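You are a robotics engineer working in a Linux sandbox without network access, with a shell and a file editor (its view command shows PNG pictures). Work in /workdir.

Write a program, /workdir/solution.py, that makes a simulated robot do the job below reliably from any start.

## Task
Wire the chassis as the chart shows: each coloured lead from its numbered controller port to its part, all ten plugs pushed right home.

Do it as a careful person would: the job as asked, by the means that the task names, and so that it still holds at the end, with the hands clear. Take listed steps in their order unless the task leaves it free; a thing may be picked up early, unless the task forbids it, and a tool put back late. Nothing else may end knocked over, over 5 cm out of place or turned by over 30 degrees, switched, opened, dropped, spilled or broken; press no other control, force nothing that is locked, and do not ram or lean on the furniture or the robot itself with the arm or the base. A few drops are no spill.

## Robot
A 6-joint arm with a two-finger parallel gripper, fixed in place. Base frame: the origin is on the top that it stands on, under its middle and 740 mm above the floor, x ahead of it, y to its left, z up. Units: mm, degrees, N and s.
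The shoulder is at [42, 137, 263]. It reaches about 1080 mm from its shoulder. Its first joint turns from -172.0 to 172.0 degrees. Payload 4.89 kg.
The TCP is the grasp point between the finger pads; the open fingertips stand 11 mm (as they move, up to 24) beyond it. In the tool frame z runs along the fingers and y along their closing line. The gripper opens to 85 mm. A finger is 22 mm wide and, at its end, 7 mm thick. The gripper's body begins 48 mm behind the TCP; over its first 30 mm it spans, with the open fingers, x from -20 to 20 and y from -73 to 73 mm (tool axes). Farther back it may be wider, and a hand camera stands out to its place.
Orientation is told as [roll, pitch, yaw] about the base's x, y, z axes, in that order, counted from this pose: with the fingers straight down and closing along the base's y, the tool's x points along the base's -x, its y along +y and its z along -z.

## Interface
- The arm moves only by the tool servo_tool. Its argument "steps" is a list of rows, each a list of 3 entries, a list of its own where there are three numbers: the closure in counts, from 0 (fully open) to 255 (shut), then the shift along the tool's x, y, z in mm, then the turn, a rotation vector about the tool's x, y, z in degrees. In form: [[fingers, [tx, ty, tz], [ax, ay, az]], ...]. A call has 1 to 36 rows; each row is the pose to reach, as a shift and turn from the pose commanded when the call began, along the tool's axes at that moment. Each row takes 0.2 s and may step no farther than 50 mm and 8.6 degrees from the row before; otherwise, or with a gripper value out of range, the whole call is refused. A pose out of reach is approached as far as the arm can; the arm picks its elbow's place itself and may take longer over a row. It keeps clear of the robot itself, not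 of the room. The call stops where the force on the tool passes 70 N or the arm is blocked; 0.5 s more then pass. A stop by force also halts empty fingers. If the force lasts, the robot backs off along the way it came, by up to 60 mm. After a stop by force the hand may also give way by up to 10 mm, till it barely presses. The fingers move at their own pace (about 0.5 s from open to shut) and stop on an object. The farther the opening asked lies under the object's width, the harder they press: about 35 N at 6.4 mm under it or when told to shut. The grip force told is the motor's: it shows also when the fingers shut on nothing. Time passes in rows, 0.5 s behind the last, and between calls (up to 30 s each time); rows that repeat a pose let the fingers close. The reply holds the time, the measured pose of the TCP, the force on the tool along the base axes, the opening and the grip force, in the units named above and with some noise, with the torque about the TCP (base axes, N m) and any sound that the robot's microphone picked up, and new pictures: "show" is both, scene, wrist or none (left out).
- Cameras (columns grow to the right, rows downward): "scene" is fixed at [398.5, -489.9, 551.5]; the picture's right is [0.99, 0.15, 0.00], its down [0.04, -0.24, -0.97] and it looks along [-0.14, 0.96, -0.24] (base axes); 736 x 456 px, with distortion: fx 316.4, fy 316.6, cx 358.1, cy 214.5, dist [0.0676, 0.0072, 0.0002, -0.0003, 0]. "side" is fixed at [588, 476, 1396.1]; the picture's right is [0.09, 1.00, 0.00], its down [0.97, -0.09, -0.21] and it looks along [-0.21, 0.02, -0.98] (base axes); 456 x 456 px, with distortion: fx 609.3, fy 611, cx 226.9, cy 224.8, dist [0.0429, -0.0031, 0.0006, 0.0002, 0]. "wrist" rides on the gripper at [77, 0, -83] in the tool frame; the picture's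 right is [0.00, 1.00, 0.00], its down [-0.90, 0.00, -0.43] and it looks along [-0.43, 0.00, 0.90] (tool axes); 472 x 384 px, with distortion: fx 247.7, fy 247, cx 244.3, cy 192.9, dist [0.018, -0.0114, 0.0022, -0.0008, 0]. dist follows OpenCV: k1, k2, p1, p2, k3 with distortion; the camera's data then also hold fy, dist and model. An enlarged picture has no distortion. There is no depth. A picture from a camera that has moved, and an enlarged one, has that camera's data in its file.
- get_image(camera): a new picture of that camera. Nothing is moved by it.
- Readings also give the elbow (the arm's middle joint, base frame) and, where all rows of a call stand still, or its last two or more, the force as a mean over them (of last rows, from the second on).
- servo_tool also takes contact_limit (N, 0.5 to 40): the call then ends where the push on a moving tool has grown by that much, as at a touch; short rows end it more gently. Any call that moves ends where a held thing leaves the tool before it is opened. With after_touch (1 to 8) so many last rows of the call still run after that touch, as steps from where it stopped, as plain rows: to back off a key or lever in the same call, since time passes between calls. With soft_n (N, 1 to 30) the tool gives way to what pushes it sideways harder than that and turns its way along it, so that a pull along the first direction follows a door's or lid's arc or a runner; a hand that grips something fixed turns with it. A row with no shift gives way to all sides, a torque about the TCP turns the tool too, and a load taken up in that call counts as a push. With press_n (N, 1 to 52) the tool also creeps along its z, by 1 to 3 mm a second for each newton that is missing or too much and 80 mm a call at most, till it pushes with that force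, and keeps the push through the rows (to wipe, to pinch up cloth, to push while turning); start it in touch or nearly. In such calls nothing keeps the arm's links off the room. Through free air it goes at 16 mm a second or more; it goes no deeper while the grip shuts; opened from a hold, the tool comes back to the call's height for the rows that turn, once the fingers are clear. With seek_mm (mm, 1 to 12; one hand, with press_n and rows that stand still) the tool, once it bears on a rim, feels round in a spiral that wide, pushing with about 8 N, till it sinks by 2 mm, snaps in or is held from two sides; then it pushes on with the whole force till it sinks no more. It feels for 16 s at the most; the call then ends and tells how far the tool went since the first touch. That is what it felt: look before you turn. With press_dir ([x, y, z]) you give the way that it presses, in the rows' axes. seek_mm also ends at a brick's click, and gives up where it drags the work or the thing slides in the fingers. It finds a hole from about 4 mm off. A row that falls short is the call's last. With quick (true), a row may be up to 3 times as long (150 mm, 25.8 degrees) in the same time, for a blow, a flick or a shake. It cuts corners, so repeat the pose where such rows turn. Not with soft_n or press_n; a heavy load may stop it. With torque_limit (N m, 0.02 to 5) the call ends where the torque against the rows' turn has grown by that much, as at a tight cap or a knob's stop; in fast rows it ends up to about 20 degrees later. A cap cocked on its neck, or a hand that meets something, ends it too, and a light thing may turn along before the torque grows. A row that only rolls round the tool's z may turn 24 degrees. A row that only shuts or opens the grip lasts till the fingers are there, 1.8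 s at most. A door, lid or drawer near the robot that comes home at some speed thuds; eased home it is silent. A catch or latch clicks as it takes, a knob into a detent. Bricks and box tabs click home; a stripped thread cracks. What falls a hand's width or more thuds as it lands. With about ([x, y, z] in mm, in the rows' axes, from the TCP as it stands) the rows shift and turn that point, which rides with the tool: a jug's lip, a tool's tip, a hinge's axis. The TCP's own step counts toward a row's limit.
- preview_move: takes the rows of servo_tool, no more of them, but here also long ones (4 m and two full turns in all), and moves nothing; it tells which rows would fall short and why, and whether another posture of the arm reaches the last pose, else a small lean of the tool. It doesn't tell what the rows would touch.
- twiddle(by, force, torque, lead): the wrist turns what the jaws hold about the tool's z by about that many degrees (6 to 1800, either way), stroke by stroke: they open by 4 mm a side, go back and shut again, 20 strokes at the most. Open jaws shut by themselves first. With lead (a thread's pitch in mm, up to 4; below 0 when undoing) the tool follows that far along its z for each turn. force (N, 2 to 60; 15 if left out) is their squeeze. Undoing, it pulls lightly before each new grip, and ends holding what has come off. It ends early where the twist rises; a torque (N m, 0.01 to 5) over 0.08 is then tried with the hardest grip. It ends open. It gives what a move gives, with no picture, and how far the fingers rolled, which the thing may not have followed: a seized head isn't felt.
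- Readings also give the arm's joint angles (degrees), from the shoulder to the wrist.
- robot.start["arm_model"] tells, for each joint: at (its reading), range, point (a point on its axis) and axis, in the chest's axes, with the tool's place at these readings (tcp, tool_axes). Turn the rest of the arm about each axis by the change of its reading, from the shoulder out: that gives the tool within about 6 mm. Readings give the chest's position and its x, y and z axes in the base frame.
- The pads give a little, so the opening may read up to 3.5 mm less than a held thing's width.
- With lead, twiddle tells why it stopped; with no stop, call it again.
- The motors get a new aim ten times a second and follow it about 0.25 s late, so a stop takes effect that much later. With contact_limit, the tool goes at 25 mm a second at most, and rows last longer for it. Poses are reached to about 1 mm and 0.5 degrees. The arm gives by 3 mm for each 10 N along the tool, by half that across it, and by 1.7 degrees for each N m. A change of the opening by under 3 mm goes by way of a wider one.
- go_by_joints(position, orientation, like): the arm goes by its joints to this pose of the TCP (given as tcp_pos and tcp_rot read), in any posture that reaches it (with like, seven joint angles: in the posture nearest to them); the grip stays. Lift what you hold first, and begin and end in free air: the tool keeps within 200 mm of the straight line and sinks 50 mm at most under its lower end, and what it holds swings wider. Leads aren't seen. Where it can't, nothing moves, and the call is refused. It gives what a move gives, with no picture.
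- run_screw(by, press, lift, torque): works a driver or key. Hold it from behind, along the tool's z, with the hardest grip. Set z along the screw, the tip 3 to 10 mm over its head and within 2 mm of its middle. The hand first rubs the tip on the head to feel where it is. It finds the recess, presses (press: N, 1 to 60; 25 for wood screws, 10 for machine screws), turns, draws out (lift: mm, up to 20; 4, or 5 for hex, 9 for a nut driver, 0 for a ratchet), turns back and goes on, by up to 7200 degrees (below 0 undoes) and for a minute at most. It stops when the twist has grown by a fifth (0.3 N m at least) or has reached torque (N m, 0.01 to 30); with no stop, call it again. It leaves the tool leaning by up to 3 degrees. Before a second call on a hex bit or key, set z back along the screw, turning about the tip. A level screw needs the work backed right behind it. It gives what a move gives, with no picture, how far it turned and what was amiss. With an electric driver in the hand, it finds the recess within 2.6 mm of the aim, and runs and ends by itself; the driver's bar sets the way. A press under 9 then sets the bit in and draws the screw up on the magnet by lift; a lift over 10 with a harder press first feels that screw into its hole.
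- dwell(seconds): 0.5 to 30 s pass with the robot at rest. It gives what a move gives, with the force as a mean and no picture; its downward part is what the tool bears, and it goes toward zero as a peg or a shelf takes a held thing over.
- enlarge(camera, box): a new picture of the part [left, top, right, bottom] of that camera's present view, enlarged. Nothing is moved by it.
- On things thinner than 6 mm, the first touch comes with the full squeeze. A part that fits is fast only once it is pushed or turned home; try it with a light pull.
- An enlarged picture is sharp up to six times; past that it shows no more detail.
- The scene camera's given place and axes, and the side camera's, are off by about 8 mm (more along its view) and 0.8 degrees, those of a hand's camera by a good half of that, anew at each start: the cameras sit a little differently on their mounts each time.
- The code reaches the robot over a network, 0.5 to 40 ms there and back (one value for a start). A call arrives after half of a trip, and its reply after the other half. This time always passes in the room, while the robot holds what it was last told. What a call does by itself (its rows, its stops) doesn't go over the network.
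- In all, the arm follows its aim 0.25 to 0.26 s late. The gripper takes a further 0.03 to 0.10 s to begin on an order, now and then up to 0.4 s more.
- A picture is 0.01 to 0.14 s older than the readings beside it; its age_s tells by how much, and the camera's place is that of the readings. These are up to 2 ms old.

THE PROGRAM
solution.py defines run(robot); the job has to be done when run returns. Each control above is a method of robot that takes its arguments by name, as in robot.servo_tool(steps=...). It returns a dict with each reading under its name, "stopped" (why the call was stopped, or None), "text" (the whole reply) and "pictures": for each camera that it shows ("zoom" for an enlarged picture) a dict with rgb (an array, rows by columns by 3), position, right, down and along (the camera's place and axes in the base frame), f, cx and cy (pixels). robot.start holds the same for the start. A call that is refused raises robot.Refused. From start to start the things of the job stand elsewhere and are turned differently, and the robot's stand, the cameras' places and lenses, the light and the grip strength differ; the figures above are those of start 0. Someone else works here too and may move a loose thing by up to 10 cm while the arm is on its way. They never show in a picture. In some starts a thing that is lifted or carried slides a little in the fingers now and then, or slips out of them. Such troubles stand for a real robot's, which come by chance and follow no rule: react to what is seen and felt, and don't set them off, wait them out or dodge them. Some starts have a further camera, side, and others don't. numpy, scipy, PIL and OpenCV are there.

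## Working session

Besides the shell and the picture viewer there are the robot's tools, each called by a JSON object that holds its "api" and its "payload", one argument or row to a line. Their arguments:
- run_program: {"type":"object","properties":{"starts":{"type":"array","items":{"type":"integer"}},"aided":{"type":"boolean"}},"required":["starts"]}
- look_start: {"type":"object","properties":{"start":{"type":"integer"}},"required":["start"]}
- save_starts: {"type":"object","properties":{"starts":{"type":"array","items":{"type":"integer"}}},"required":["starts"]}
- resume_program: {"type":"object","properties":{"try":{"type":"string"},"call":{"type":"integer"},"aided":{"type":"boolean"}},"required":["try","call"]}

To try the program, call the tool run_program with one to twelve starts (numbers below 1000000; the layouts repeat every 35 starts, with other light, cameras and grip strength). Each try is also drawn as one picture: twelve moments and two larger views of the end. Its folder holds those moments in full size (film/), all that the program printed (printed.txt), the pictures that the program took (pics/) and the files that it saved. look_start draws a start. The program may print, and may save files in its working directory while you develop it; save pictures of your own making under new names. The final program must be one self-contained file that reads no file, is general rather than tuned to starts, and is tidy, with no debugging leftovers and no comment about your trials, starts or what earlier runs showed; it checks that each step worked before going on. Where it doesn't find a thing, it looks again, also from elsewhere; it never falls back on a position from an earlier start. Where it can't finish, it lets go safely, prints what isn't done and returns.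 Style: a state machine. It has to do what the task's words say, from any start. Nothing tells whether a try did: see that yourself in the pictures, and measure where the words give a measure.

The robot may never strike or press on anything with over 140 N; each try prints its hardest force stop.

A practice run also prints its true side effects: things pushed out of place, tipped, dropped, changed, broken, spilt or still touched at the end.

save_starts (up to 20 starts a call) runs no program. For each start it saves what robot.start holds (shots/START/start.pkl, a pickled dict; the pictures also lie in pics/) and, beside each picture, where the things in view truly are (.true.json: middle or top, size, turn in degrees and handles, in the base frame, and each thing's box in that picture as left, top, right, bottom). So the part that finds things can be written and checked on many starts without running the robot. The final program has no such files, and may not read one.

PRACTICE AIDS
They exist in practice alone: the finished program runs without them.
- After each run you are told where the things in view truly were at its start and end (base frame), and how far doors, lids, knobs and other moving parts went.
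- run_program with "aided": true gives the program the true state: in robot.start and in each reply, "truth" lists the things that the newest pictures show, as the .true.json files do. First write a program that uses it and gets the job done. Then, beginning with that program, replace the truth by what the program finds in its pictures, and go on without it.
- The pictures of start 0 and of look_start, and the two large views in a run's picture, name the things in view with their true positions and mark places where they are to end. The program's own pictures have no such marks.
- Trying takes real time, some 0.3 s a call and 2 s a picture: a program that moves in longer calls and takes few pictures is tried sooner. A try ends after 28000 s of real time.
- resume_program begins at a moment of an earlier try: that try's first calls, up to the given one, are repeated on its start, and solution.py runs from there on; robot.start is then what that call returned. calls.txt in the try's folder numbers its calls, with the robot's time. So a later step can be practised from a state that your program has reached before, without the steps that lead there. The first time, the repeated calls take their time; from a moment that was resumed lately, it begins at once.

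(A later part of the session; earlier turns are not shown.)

{"api": "run_program", "payload": {
  "starts": [537495,893413,289104,747780,62971,183372,133323,429881,541463,286279,440176,627114]
}}

```text
start 537495: the program ran to its end; ended at 646 s after 348 calls; force stops 0; side effects: none; picture: runs/032_start537495/film.png
truly, at the start (base frame, mm): yellow lead middle [417.0, 686.0, 3.0]; yellow plug middle [329.0, 658.0, 7.0], turned 85.0 degrees; yellow plug middle [335.0, 728.0, 7.0], turned 85.0 degrees; black lead middle [445.0, 373.0, 3.0]; black plug middle [329.0, 375.0, 7.0], turned 61.0 degrees; black plug middle [383.0, 471.0, 7.0], turned 61.0 degrees; red lead middle [386.0, 528.0, 3.0]; red plug middle [278.0, 459.0, 7.0], turned 92.0 degrees; red plug middle [273.0, 619.0, 7.0], turned 92.0 degrees; white lead middle [427.0, 197.0, 3.0]; white plug middle [349.0, 144.0, 7.0], turned 102.0 degrees; white plug middle [334.0, 213.0, 7.0], turned 102.0 degrees; blue lead middle [384.0, 866.0, 3.0]; blue plug middle [299.0, 805.0, 7.0], turned 103.0 degrees; blue plug middle [281.0, 883.0, 7.0], turned 103.0 degrees; wiring chart middle [-83.0, 567.0, 133.0], turned 90.0 degrees
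truly, at the end (base frame, mm): yellow lead middle [309.0, 383.0, 34.0]; yellow plug middle [227.0, 338.0, 49.0], turned 90.0 degrees; yellow plug middle [227.0, 426.0, 48.0], turned 90.0 degrees; black lead middle [318.0, 360.0, 30.0]; black plug middle [229.0, 256.0, 48.0], turned 90.0 degrees; black plug middle [229.0, 462.0, 49.0], turned 90.0 degrees; red lead middle [314.0, 638.0, 23.0]; red plug middle [229.0, 498.0, 48.0], turned 91.0 degrees; red plug middle [229.0, 791.0, 49.0], turned 90.0 degrees; white lead middle [309.0, 587.0, 30.0]; white plug middle [227.0, 534.0, 48.0], turned 90.0 degrees; white plug middle [227.0, 641.0, 48.0], turned 91.0 degrees; blue lead middle [318.0, 641.0, 33.0]; blue plug middle [226.0, 570.0, 48.0], turned 90.0 degrees; blue plug middle [227.0, 711.0, 49.0], turned 90.0 degrees
All ten plugs are home.

start 893413: the program ran to its end; ended at 702 s after 373 calls; force stops 0; side effects: none; picture: runs/032_start893413/film.png
truly, at the start (base frame, mm): yellow lead middle [417.0, 683.0, 3.0]; yellow plug middle [334.0, 644.0, 7.0], turned 93.0 degrees; yellow plug middle [330.0, 713.0, 7.0], turned 93.0 degrees; black lead middle [457.0, 388.0, 4.0]; black plug middle [374.0, 307.0, 7.0], turned 106.0 degrees; black plug middle [344.0, 413.0, 7.0], turned 106.0 degrees; red lead middle [373.0, 460.0, 3.0]; red plug middle [258.0, 381.0, 7.0], turned 90.0 degrees; red plug middle [260.0, 541.0, 7.0], turned 89.0 degrees; white lead middle [416.0, 170.0, 3.0]; white plug middle [321.0, 172.0, 7.0], turned 67.0 degrees; white plug middle [349.0, 237.0, 7.0], turned 67.0 degrees; blue lead middle [400.0, 843.0, 3.0]; blue plug middle [309.0, 793.0, 7.0], turned 96.0 degrees; blue plug middle [300.0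, 872.0, 7.0], turned 96.0 degrees; wiring chart middle [-32.0, 486.0, 133.0], turned 92.0 degrees
truly, at the end (base frame, mm): yellow lead middle [310.0, 382.0, 34.0]; yellow plug middle [228.0, 338.0, 49.0], turned 90.0 degrees; yellow plug middle [228.0, 426.0, 48.0], turned 90.0 degrees; black lead middle [319.0, 361.0, 29.0]; black plug middle [230.0, 256.0, 48.0], turned 91.0 degrees; black plug middle [229.0, 462.0, 48.0], turned 92.0 degrees; red lead middle [316.0, 642.0, 23.0]; red plug middle [229.0, 498.0, 48.0], turned 90.0 degrees; red plug middle [230.0, 791.0, 49.0], turned 89.0 degrees; white lead middle [311.0, 587.0, 33.0]; white plug middle [228.0, 534.0, 49.0], turned 90.0 degrees; white plug middle [228.0, 641.0, 48.0], turned 90.0 degrees; blue lead middle [319.0, 641.0, 35.0]; blue plug middle [228.0, 570.0, 49.0], turned 91.0 degrees; blue plug middle [227.0, 711.0, 49.0], turned 90.0 degrees
white plug for 4: it is not right home
All ten plugs are home.

start 289104: the program ran to its end; ended at 620 s after 350 calls; force stops 0; side effects: none; picture: runs/032_start289104/film.png
truly, at the start (base frame, mm): yellow lead middle [406.0, 688.0, 3.0]; yellow plug middle [319.0, 657.0, 7.0], turned 88.0 degrees; yellow plug middle [322.0, 727.0, 7.0], turned 88.0 degrees; black lead middle [407.0, 284.0, 4.0]; black plug middle [293.0, 266.0, 7.0], turned 70.0 degrees; black plug middle [329.0, 370.0, 7.0], turned 71.0 degrees; red lead middle [382.0, 404.0, 3.0]; red plug middle [254.0, 349.0, 7.0], turned 78.0 degrees; red plug middle [287.0, 506.0, 7.0], turned 78.0 degrees; white lead middle [362.0, 165.0, 3.0]; white plug middle [283.0, 111.0, 7.0], turned 103.0 degrees; white plug middle [268.0, 180.0, 7.0],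 turned 103.0 degrees; blue lead middle [351.0, 754.0, 8.0]; blue plug middle [252.0, 726.0, 7.0], turned 84.0 degrees; blue plug middle [261.0, 806.0, 7.0], turned 84.0 degrees; wiring chart middle [-40.0, 487.0, 133.0], turned 92.0 degrees
truly, at the end (base frame, mm): yellow lead middle [310.0, 382.0, 34.0]; yellow plug middle [228.0, 338.0, 49.0], turned 90.0 degrees; yellow plug middle [227.0, 426.0, 48.0], turned 90.0 degrees; black lead middle [309.0, 383.0, 39.0]; black plug middle [229.0, 256.0, 48.0], turned 91.0 degrees; black plug middle [229.0, 463.0, 48.0], turned 92.0 degrees; red lead middle [303.0, 618.0, 39.0]; red plug middle [230.0, 498.0, 49.0], turned 89.0 degrees; red plug middle [229.0, 790.0, 48.0], turned 87.0 degrees; white lead middle [313.0, 588.0, 41.0]; white plug middle [228.0, 534.0, 49.0], turned 90.0 degrees; white plug middle [228.0, 641.0, 49.0], turned 90.0 degrees; blue lead middle [315.0, 642.0, 28.0]; blue plug middle [228.0, 570.0, 48.0], turned 91.0 degrees; blue plug middle [227.0, 711.0, 49.0], turned 90.0 degrees
All ten plugs are home.

start 747780: the program ran to its end; ended at 619 s after 343 calls; force stops 0; side effects: none; picture: runs/032_start747780/film.png
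truly, at the start (base frame, mm): yellow lead middle [393.0, 644.0, 3.0]; yellow plug middle [300.0, 644.0, 7.0], turned 68.0 degrees; yellow plug middle [327.0, 709.0, 7.0], turned 68.0 degrees; black lead middle [392.0, 338.0, 4.0]; black plug middle [287.0, 291.0, 7.0], turned 87.0 degrees; black plug middle [293.0, 401.0, 7.0], turned 85.0 degrees; red lead middle [391.0, 403.0, 3.0]; red plug middle [267.0, 341.0, 7.0], turned 81.0 degrees; red plug middle [290.0, 499.0, 7.0], turned 82.0 degrees; white lead middle [433.0, 199.0, 3.0]; white plug middle [340.0, 183.0, 7.0], turned 78.0 degrees; white plug middle [354.0, 251.0, 7.0], turned 78.0 degrees; blue lead middle [386.0, 855.0, 3.0]; blue plug middle [314.0, 780.0, 7.0], turned 114.0 degrees; blue plug middle [282.0, 853.0, 7.0], turned 114.0 degrees
truly, at the end (base frame, mm): yellow lead middle [310.0, 382.0, 33.0]; yellow plug middle [228.0, 338.0, 49.0], turned 91.0 degrees; yellow plug middle [227.0, 426.0, 48.0], turned 90.0 degrees; black lead middle [310.0, 382.0, 36.0]; black plug middle [229.0, 256.0, 48.0], turned 91.0 degrees; black plug middle [230.0, 463.0, 48.0], turned 92.0 degrees; red lead middle [299.0, 618.0, 36.0]; red plug middle [230.0, 498.0, 49.0], turned 89.0 degrees; red plug middle [230.0, 790.0, 49.0], turned 88.0 degrees; white lead middle [312.0, 588.0, 37.0]; white plug middle [228.0, 534.0, 49.0], turned 90.0 degrees; white plug middle [227.0, 641.0, 48.0], turned 90.0 degrees; blue lead middle [315.0, 640.0, 24.0]; blue plug middle [228.0, 570.0, 48.0], turned 90.0 degrees; blue plug middle [228.0, 711.0, 49.0], turned 90.0 degrees
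All ten plugs are home.

start 62971: the program ran to its end; ended at 644 s after 347 calls; force stops 0; side effects: none; picture: runs/032_start62971/film.png
truly, at the start (base frame, mm): yellow lead middle [362.0, 699.0, 3.0]; yellow plug middle [277.0, 663.0, 7.0], turned 90.0 degrees; yellow plug middle [276.0, 733.0, 7.0], turned 90.0 degrees; black lead middle [371.0, 281.0, 3.0]; black plug middle [254.0, 251.0, 7.0], turned 72.0 degrees; black plug middle [289.0, 355.0, 7.0], turned 72.0 degrees; red lead middle [382.0, 485.0, 3.0]; red plug middle [260.0, 418.0, 7.0], turned 84.0 degrees; red plug middle [278.0, 577.0, 7.0], turned 84.0 degrees; white lead middle [454.0, 208.0, 3.0]; white plug middle [377.0, 152.0, 7.0], turned 104.0 degrees; white plug middle [360.0, 220.0, 7.0], turned 104.0 degrees; blue lead middle [447.0, 816.0, 3.0]; blue plug middle [360.0, 759.0, 7.0], turned 101.0 degrees; blue plug middle [345.0, 838.0, 7.0], turned 101.0 degrees; wiring chart middle [-61.0, 509.0, 133.0], turned 84.0 degrees
truly, at the end (base frame, mm): yellow lead middle [310.0, 382.0, 34.0]; yellow plug middle [228.0, 338.0, 49.0], turned 90.0 degrees; yellow plug middle [228.0, 426.0, 49.0], turned 90.0 degrees; black lead middle [319.0, 364.0, 32.0]; black plug middle [230.0, 256.0, 49.0], turned 90.0 degrees; black plug middle [229.0, 462.0, 49.0], turned 90.0 degrees; red lead middle [318.0, 645.0, 28.0]; red plug middle [229.0, 498.0, 48.0], turned 91.0 degrees; red plug middle [229.0, 791.0, 49.0], turned 90.0 degrees; white lead middle [311.0, 586.0, 32.0]; white plug middle [228.0, 534.0, 49.0], turned 90.0 degrees; white plug middle [229.0, 640.0, 49.0], turned 88.0 degrees; blue lead middle [319.0, 641.0, 35.0]; blue plug middle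 [228.0, 570.0, 49.0], turned 91.0 degrees; blue plug middle [228.0, 711.0, 49.0], turned 90.0 degrees
All ten plugs are home.

start 183372: the program ran to its end; ended at 644 s after 353 calls; force stops 0; side effects: none; picture: runs/032_start183372/film.png
truly, at the start (base frame, mm): yellow lead middle [358.0, 696.0, 3.0]; yellow plug middle [274.0, 657.0, 7.0], turned 93.0 degrees; yellow plug middle [271.0, 727.0, 7.0], turned 93.0 degrees; black lead middle [433.0, 443.0, 4.0]; black plug middle [327.0, 397.0, 7.0], turned 86.0 degrees; black plug middle [335.0, 506.0, 7.0], turned 84.0 degrees; red lead middle [399.0, 496.0, 3.0]; red plug middle [270.0, 445.0, 7.0], turned 76.0 degrees; red plug middle [308.0, 600.0, 7.0], turned 76.0 degrees; white lead middle [438.0, 188.0, 3.0]; white plug middle [354.0, 144.0, 7.0], turned 96.0 degrees; white plug middle [347.0, 214.0, 7.0], turned 96.0 degrees; blue lead middle [387.0, 883.0, 3.0]; blue plug middle [314.0, 809.0, 7.0], turned 113.0 degrees; blue plug middle [283.0, 883.0, 7.0], turned 113.0 degrees
truly, at the end (base frame, mm): yellow lead middle [310.0, 382.0, 33.0]; yellow plug middle [228.0, 338.0, 48.0], turned 91.0 degrees; yellow plug middle [228.0, 426.0, 49.0], turned 89.0 degrees; black lead middle [319.0, 360.0, 29.0]; black plug middle [230.0, 256.0, 48.0], turned 91.0 degrees; black plug middle [229.0, 462.0, 48.0], turned 90.0 degrees; red lead middle [316.0, 643.0, 23.0]; red plug middle [230.0, 498.0, 48.0], turned 90.0 degrees; red plug middle [229.0, 791.0, 49.0], turned 90.0 degrees; white lead middle [311.0, 587.0, 31.0]; white plug middle [227.0, 534.0, 48.0], turned 90.0 degrees; white plug middle [228.0, 641.0, 49.0], turned 90.0 degrees; blue lead middle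 [318.0, 640.0, 33.0]; blue plug middle [228.0, 570.0, 48.0], turned 90.0 degrees; blue plug middle [227.0, 711.0, 48.0], turned 90.0 degrees
All ten plugs are home.

start 133323: the program ran to its end; ended at 682 s after 382 calls; force stops 0; side effects: none; picture: runs/032_start133323/film.png
truly, at the start (base frame, mm): yellow lead middle [379.0, 709.0, 3.0]; yellow plug middle [301.0, 661.0, 7.0], turned 100.0 degrees; yellow plug middle [289.0, 730.0, 7.0], turned 100.0 degrees; black lead middle [364.0, 342.0, 3.0]; black plug middle [267.0, 278.0, 7.0], turned 95.0 degrees; black plug middle [257.0, 388.0, 7.0], turned 95.0 degrees; red lead middle [401.0, 578.0, 3.0]; red plug middle [327.0, 460.0, 7.0], turned 113.0 degrees; red plug middle [265.0, 607.0, 7.0], turned 113.0 degrees; white lead middle [474.0, 204.0, 3.0]; white plug middle [386.0, 169.0, 7.0], turned 90.0 degrees; white plug middle [386.0, 239.0, 7.0], turned 90.0 degrees; blue lead middle [421.0, 850.0, 3.0]; blue plug middle [345.0, 780.0, 7.0], turned 110.0 degrees; blue plug middle [317.0, 855.0, 7.0], turned 110.0 degrees
truly, at the end (base frame, mm): yellow lead middle [309.0, 383.0, 34.0]; yellow plug middle [227.0, 338.0, 49.0], turned 91.0 degrees; yellow plug middle [226.0, 426.0, 48.0], turned 90.0 degrees; black lead middle [318.0, 359.0, 31.0]; black plug middle [229.0, 256.0, 49.0], turned 91.0 degrees; black plug middle [228.0, 462.0, 49.0], turned 90.0 degrees; red lead middle [316.0, 645.0, 27.0]; red plug middle [228.0, 498.0, 48.0], turned 90.0 degrees; red plug middle [228.0, 791.0, 49.0], turned 90.0 degrees; white lead middle [310.0, 587.0, 32.0]; white plug middle [228.0, 534.0, 49.0], turned 90.0 degrees; white plug middle [227.0, 641.0, 48.0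], turned 89.0 degrees; blue lead middle [318.0, 641.0, 35.0]; blue plug middle [226.0, 570.0, 48.0], turned 90.0 degrees; blue plug middle [226.0, 711.0, 49.0], turned 90.0 degrees
All ten plugs are home.

start 429881: the program ran to its end; ended at 633 s after 350 calls; force stops 0; side effects: none; picture: runs/032_start429881/film.png
truly, at the start (base frame, mm): yellow lead middle [363.0, 705.0, 3.0]; yellow plug middle [298.0, 639.0, 7.0], turned 113.0 degrees; yellow plug middle [271.0, 704.0, 7.0], turned 113.0 degrees; black lead middle [357.0, 293.0, 3.0]; black plug middle [249.0, 249.0, 7.0], turned 84.0 degrees; black plug middle [261.0, 359.0, 7.0], turned 84.0 degrees; red lead middle [427.0, 450.0, 3.0]; red plug middle [292.0, 417.0, 7.0], turned 69.0 degrees; red plug middle [351.0, 566.0, 7.0], turned 69.0 degrees; white lead middle [351.0, 107.0, 3.0]; white plug middle [257.0, 116.0, 7.0], turned 63.0 degrees; white plug middle [289.0, 178.0, 7.0], turned 63.0 degrees; blue lead middle [448.0, 849.0, 3.0]; blue plug middle [366.0, 785.0, 7.0], turned 105.0 degrees; blue plug middle [345.0, 862.0, 7.0], turned 105.0 degrees
truly, at the end (base frame, mm): yellow lead middle [309.0, 383.0, 35.0]; yellow plug middle [227.0, 338.0, 49.0], turned 91.0 degrees; yellow plug middle [227.0, 426.0, 49.0], turned 90.0 degrees; black lead middle [318.0, 359.0, 31.0]; black plug middle [229.0, 256.0, 49.0], turned 90.0 degrees; black plug middle [229.0, 462.0, 49.0], turned 90.0 degrees; red lead middle [316.0, 645.0, 27.0]; red plug middle [229.0, 498.0, 48.0], turned 90.0 degrees; red plug middle [228.0, 791.0, 49.0], turned 90.0 degrees; white lead middle [311.0, 587.0, 37.0]; white plug middle [227.0, 534.0, 48.0], turned 89.0 degrees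; white plug middle [226.0, 641.0, 48.0], turned 90.0 degrees; blue lead middle [318.0, 640.0, 38.0]; blue plug middle [226.0, 570.0, 49.0], turned 90.0 degrees; blue plug middle [226.0, 711.0, 49.0], turned 90.0 degrees
All ten plugs are home.

start 541463: the program ran to its end; ended at 689 s after 395 calls; force stops 0; side effects: none; picture: runs/032_start541463/film.png
truly, at the start (base frame, mm): yellow lead middle [371.0, 596.0, 3.0]; yellow plug middle [284.0, 565.0, 7.0], turned 87.0 degrees; yellow plug middle [287.0, 635.0, 7.0], turned 87.0 degrees; black lead middle [394.0, 344.0, 3.0]; black plug middle [311.0, 263.0, 7.0], turned 106.0 degrees; black plug middle [281.0, 369.0, 7.0], turned 106.0 degrees; red lead middle [399.0, 527.0, 4.0]; red plug middle [290.0, 440.0, 7.0], turned 93.0 degrees; red plug middle [282.0, 600.0, 7.0], turned 93.0 degrees; white lead middle [421.0, 193.0, 3.0]; white plug middle [337.0, 151.0, 7.0], turned 95.0 degrees; white plug middle [331.0, 221.0, 7.0], turned 95.0 degrees; blue lead middle [397.0, 807.0, 3.0]; blue plug middle [310.0, 750.0, 7.0], turned 100.0 degrees; blue plug middle [295.0, 829.0, 7.0], turned 100.0 degrees; wiring chart middle [-22.0, 455.0, 133.0], turned 91.0 degrees
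truly, at the end (base frame, mm): yellow lead middle [310.0, 382.0, 33.0]; yellow plug middle [228.0, 338.0, 49.0], turned 90.0 degrees; yellow plug middle [228.0, 426.0, 49.0], turned 89.0 degrees; black lead middle [319.0, 358.0, 30.0]; black plug middle [230.0, 256.0, 48.0], turned 89.0 degrees; black plug middle [230.0, 462.0, 49.0], turned 90.0 degrees; red lead middle [321.0, 641.0, 30.0]; red plug middle [230.0, 498.0, 49.0], turned 91.0 degrees; red plug middle [229.0, 790.0, 48.0], turned 87.0 degrees; white lead middle [312.0, 584.0, 35.0]; white plug middle [228.0, 534.0, 49.0], turned 90.0 degrees; white plug middle [228.0, 641.0, 48.0], turned 89.0 degrees; blue lead middle [318.0, 645.0, 34.0]; blue plug middle [228.0, 570.0, 49.0], turned 90.0 degrees; blue plug middle [228.0, 711.0, 49.0], turned 90.0 degrees
red plug for 3: it is not right home
All ten plugs are home.

start 286279: the program ran to its end; ended at 620 s after 347 calls; force stops 0; side effects: none; picture: runs/032_start286279/film.png
truly, at the start (base frame, mm): yellow lead middle [452.0, 610.0, 3.0]; yellow plug middle [368.0, 571.0, 7.0], turned 93.0 degrees; yellow plug middle [365.0, 641.0, 7.0], turned 93.0 degrees; black lead middle [352.0, 329.0, 3.0]; black plug middle [244.0, 287.0, 7.0], turned 83.0 degrees; black plug middle [257.0, 396.0, 7.0], turned 83.0 degrees; red lead middle [389.0, 429.0, 4.0]; red plug middle [268.0, 350.0, 7.0], turned 90.0 degrees; red plug middle [284.0, 514.0, 7.0], turned 92.0 degrees; white lead middle [373.0, 144.0, 3.0]; white plug middle [281.0, 125.0, 7.0], turned 80.0 degrees; white plug middle [293.0, 194.0, 7.0], turned 80.0 degrees; blue lead middle [402.0, 686.0, 3.0]; blue plug middle [293.0, 684.0, 7.0], turned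 60.0 degrees; blue plug middle [333.0, 753.0, 7.0], turned 60.0 degrees
truly, at the end (base frame, mm): yellow lead middle [310.0, 382.0, 35.0]; yellow plug middle [228.0, 338.0, 49.0], turned 90.0 degrees; yellow plug middle [228.0, 426.0, 49.0], turned 90.0 degrees; black lead middle [320.0, 359.0, 31.0]; black plug middle [230.0, 256.0, 49.0], turned 90.0 degrees; black plug middle [230.0, 462.0, 49.0], turned 90.0 degrees; red lead middle [319.0, 644.0, 31.0]; red plug middle [230.0, 498.0, 49.0], turned 90.0 degrees; red plug middle [229.0, 791.0, 49.0], turned 90.0 degrees; white lead middle [313.0, 587.0, 40.0]; white plug middle [228.0, 534.0, 49.0], turned 90.0 degrees; white plug middle [228.0, 641.0, 49.0], turned 90.0 degrees; blue lead middle [316.0, 651.0, 29.0]; blue plug middle [227.0, 570.0, 48.0], turned 90.0 degrees; blue plug middle [228.0, 711.0, 49.0], turned 90.0 degrees
All ten plugs are home.

start 440176: the program ran to its end; ended at 680 s after 364 calls; force stops 0; side effects: none; picture: runs/032_start440176/film.png
truly, at the start (base frame, mm): yellow lead middle [380.0, 724.0, 3.0]; yellow plug middle [315.0, 659.0, 7.0], turned 113.0 degrees; yellow plug middle [288.0, 724.0, 7.0], turned 113.0 degrees; black lead middle [475.0, 470.0, 3.0]; black plug middle [383.0, 400.0, 7.0], turned 99.0 degrees; black plug middle [366.0, 509.0, 7.0], turned 99.0 degrees; red lead middle [421.0, 494.0, 4.0]; red plug middle [309.0, 416.0, 7.0], turned 90.0 degrees; red plug middle [306.0, 576.0, 7.0], turned 88.0 degrees; white lead middle [378.0, 205.0, 3.0]; white plug middle [316.0, 135.0, 7.0], turned 117.0 degrees; white plug middle [284.0, 197.0, 7.0], turned 117.0 degrees; blue lead middle [357.0, 907.0, 3.0]; blue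 plug middle [288.0, 830.0, 7.0], turned 116.0 degrees; blue plug middle [253.0, 902.0, 7.0], turned 116.0 degrees; wiring chart middle [-57.0, 592.0, 133.0], turned 95.0 degrees
truly, at the end (base frame, mm): yellow lead middle [310.0, 382.0, 35.0]; yellow plug middle [228.0, 338.0, 49.0], turned 90.0 degrees; yellow plug middle [228.0, 426.0, 49.0], turned 90.0 degrees; black lead middle [319.0, 359.0, 31.0]; black plug middle [229.0, 256.0, 49.0], turned 90.0 degrees; black plug middle [229.0, 462.0, 48.0], turned 90.0 degrees; red lead middle [317.0, 644.0, 25.0]; red plug middle [230.0, 498.0, 48.0], turned 90.0 degrees; red plug middle [229.0, 791.0, 48.0], turned 90.0 degrees; white lead middle [312.0, 587.0, 36.0]; white plug middle [228.0, 534.0, 49.0], turned 90.0 degrees; white plug middle [227.0, 641.0, 48.0], turned 90.0 degrees; blue lead middle [319.0, 640.0, 37.0]; blue plug middle [228.0, 570.0, 49.0], turned 90.0 degrees; blue plug middle [227.0, 711.0, 49.0], turned 90.0 degrees
white plug for SENSOR: it is not right home
All ten plugs are home.

start 627114: the program ran to its end; ended at 764 s after 416 calls; force stops 0; side effects: none; picture: runs/032_start627114/film.png
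truly, at the start (base frame, mm): yellow lead middle [386.0, 686.0, 3.0]; yellow plug middle [305.0, 641.0, 7.0], turned 97.0 degrees; yellow plug middle [297.0, 711.0, 7.0], turned 97.0 degrees; black lead middle [357.0, 335.0, 3.0]; black plug middle [253.0, 282.0, 7.0], turned 88.0 degrees; black plug middle [256.0, 392.0, 7.0], turned 88.0 degrees; red lead middle [381.0, 469.0, 4.0]; red plug middle [312.0, 349.0, 7.0], turned 115.0 degrees; red plug middle [245.0, 494.0, 7.0], turned 115.0 degrees; white lead middle [449.0, 205.0, 3.0]; white plug middle [363.0, 165.0, 7.0], turned 93.0 degrees; white plug middle [359.0, 235.0, 7.0], turned 93.0 degrees; blue lead middle [394.0, 867.0, 3.0]; blue plug middle [307.0, 810.0, 7.0], turned 101.0 degrees; blue plug middle [292.0, 888.0, 7.0], turned 101.0 degrees
truly, at the end (base frame, mm): yellow lead middle [310.0, 382.0, 35.0]; yellow plug middle [228.0, 338.0, 49.0], turned 90.0 degrees; yellow plug middle [228.0, 426.0, 49.0], turned 90.0 degrees; black lead middle [320.0, 359.0, 32.0]; black plug middle [230.0, 256.0, 49.0], turned 91.0 degrees; black plug middle [230.0, 462.0, 49.0], turned 90.0 degrees; red lead middle [318.0, 644.0, 29.0]; red plug middle [229.0, 498.0, 48.0], turned 90.0 degrees; red plug middle [230.0, 791.0, 49.0], turned 90.0 degrees; white lead middle [311.0, 588.0, 33.0]; white plug middle [228.0, 534.0, 49.0], turned 90.0 degrees; white plug middle [227.0, 641.0, 48.0], turned 91.0 degrees; blue lead middle [314.0, 642.0, 20.0]; blue plug middle [228.0, 571.0, 48.0], turned 92.0 degrees; blue plug middle [227.0, 711.0, 48.0], turned 90.0 degrees
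blue plug for 5: it did not go home
red plug for POWER: the fingers met something
All ten plugs are home.
```

```bash
cd /workdir; md5sum solution.py; ls runs | tail -14
```

```text
e9bfcbf0d251b664f079239c54f64959  solution.py
031_start295
031_start414698
032_start133323
032_start183372
032_start286279
032_start289104
032_start429881
032_start440176
032_start537495
032_start541463
032_start627114
032_start62971
032_start747780
032_start893413
```

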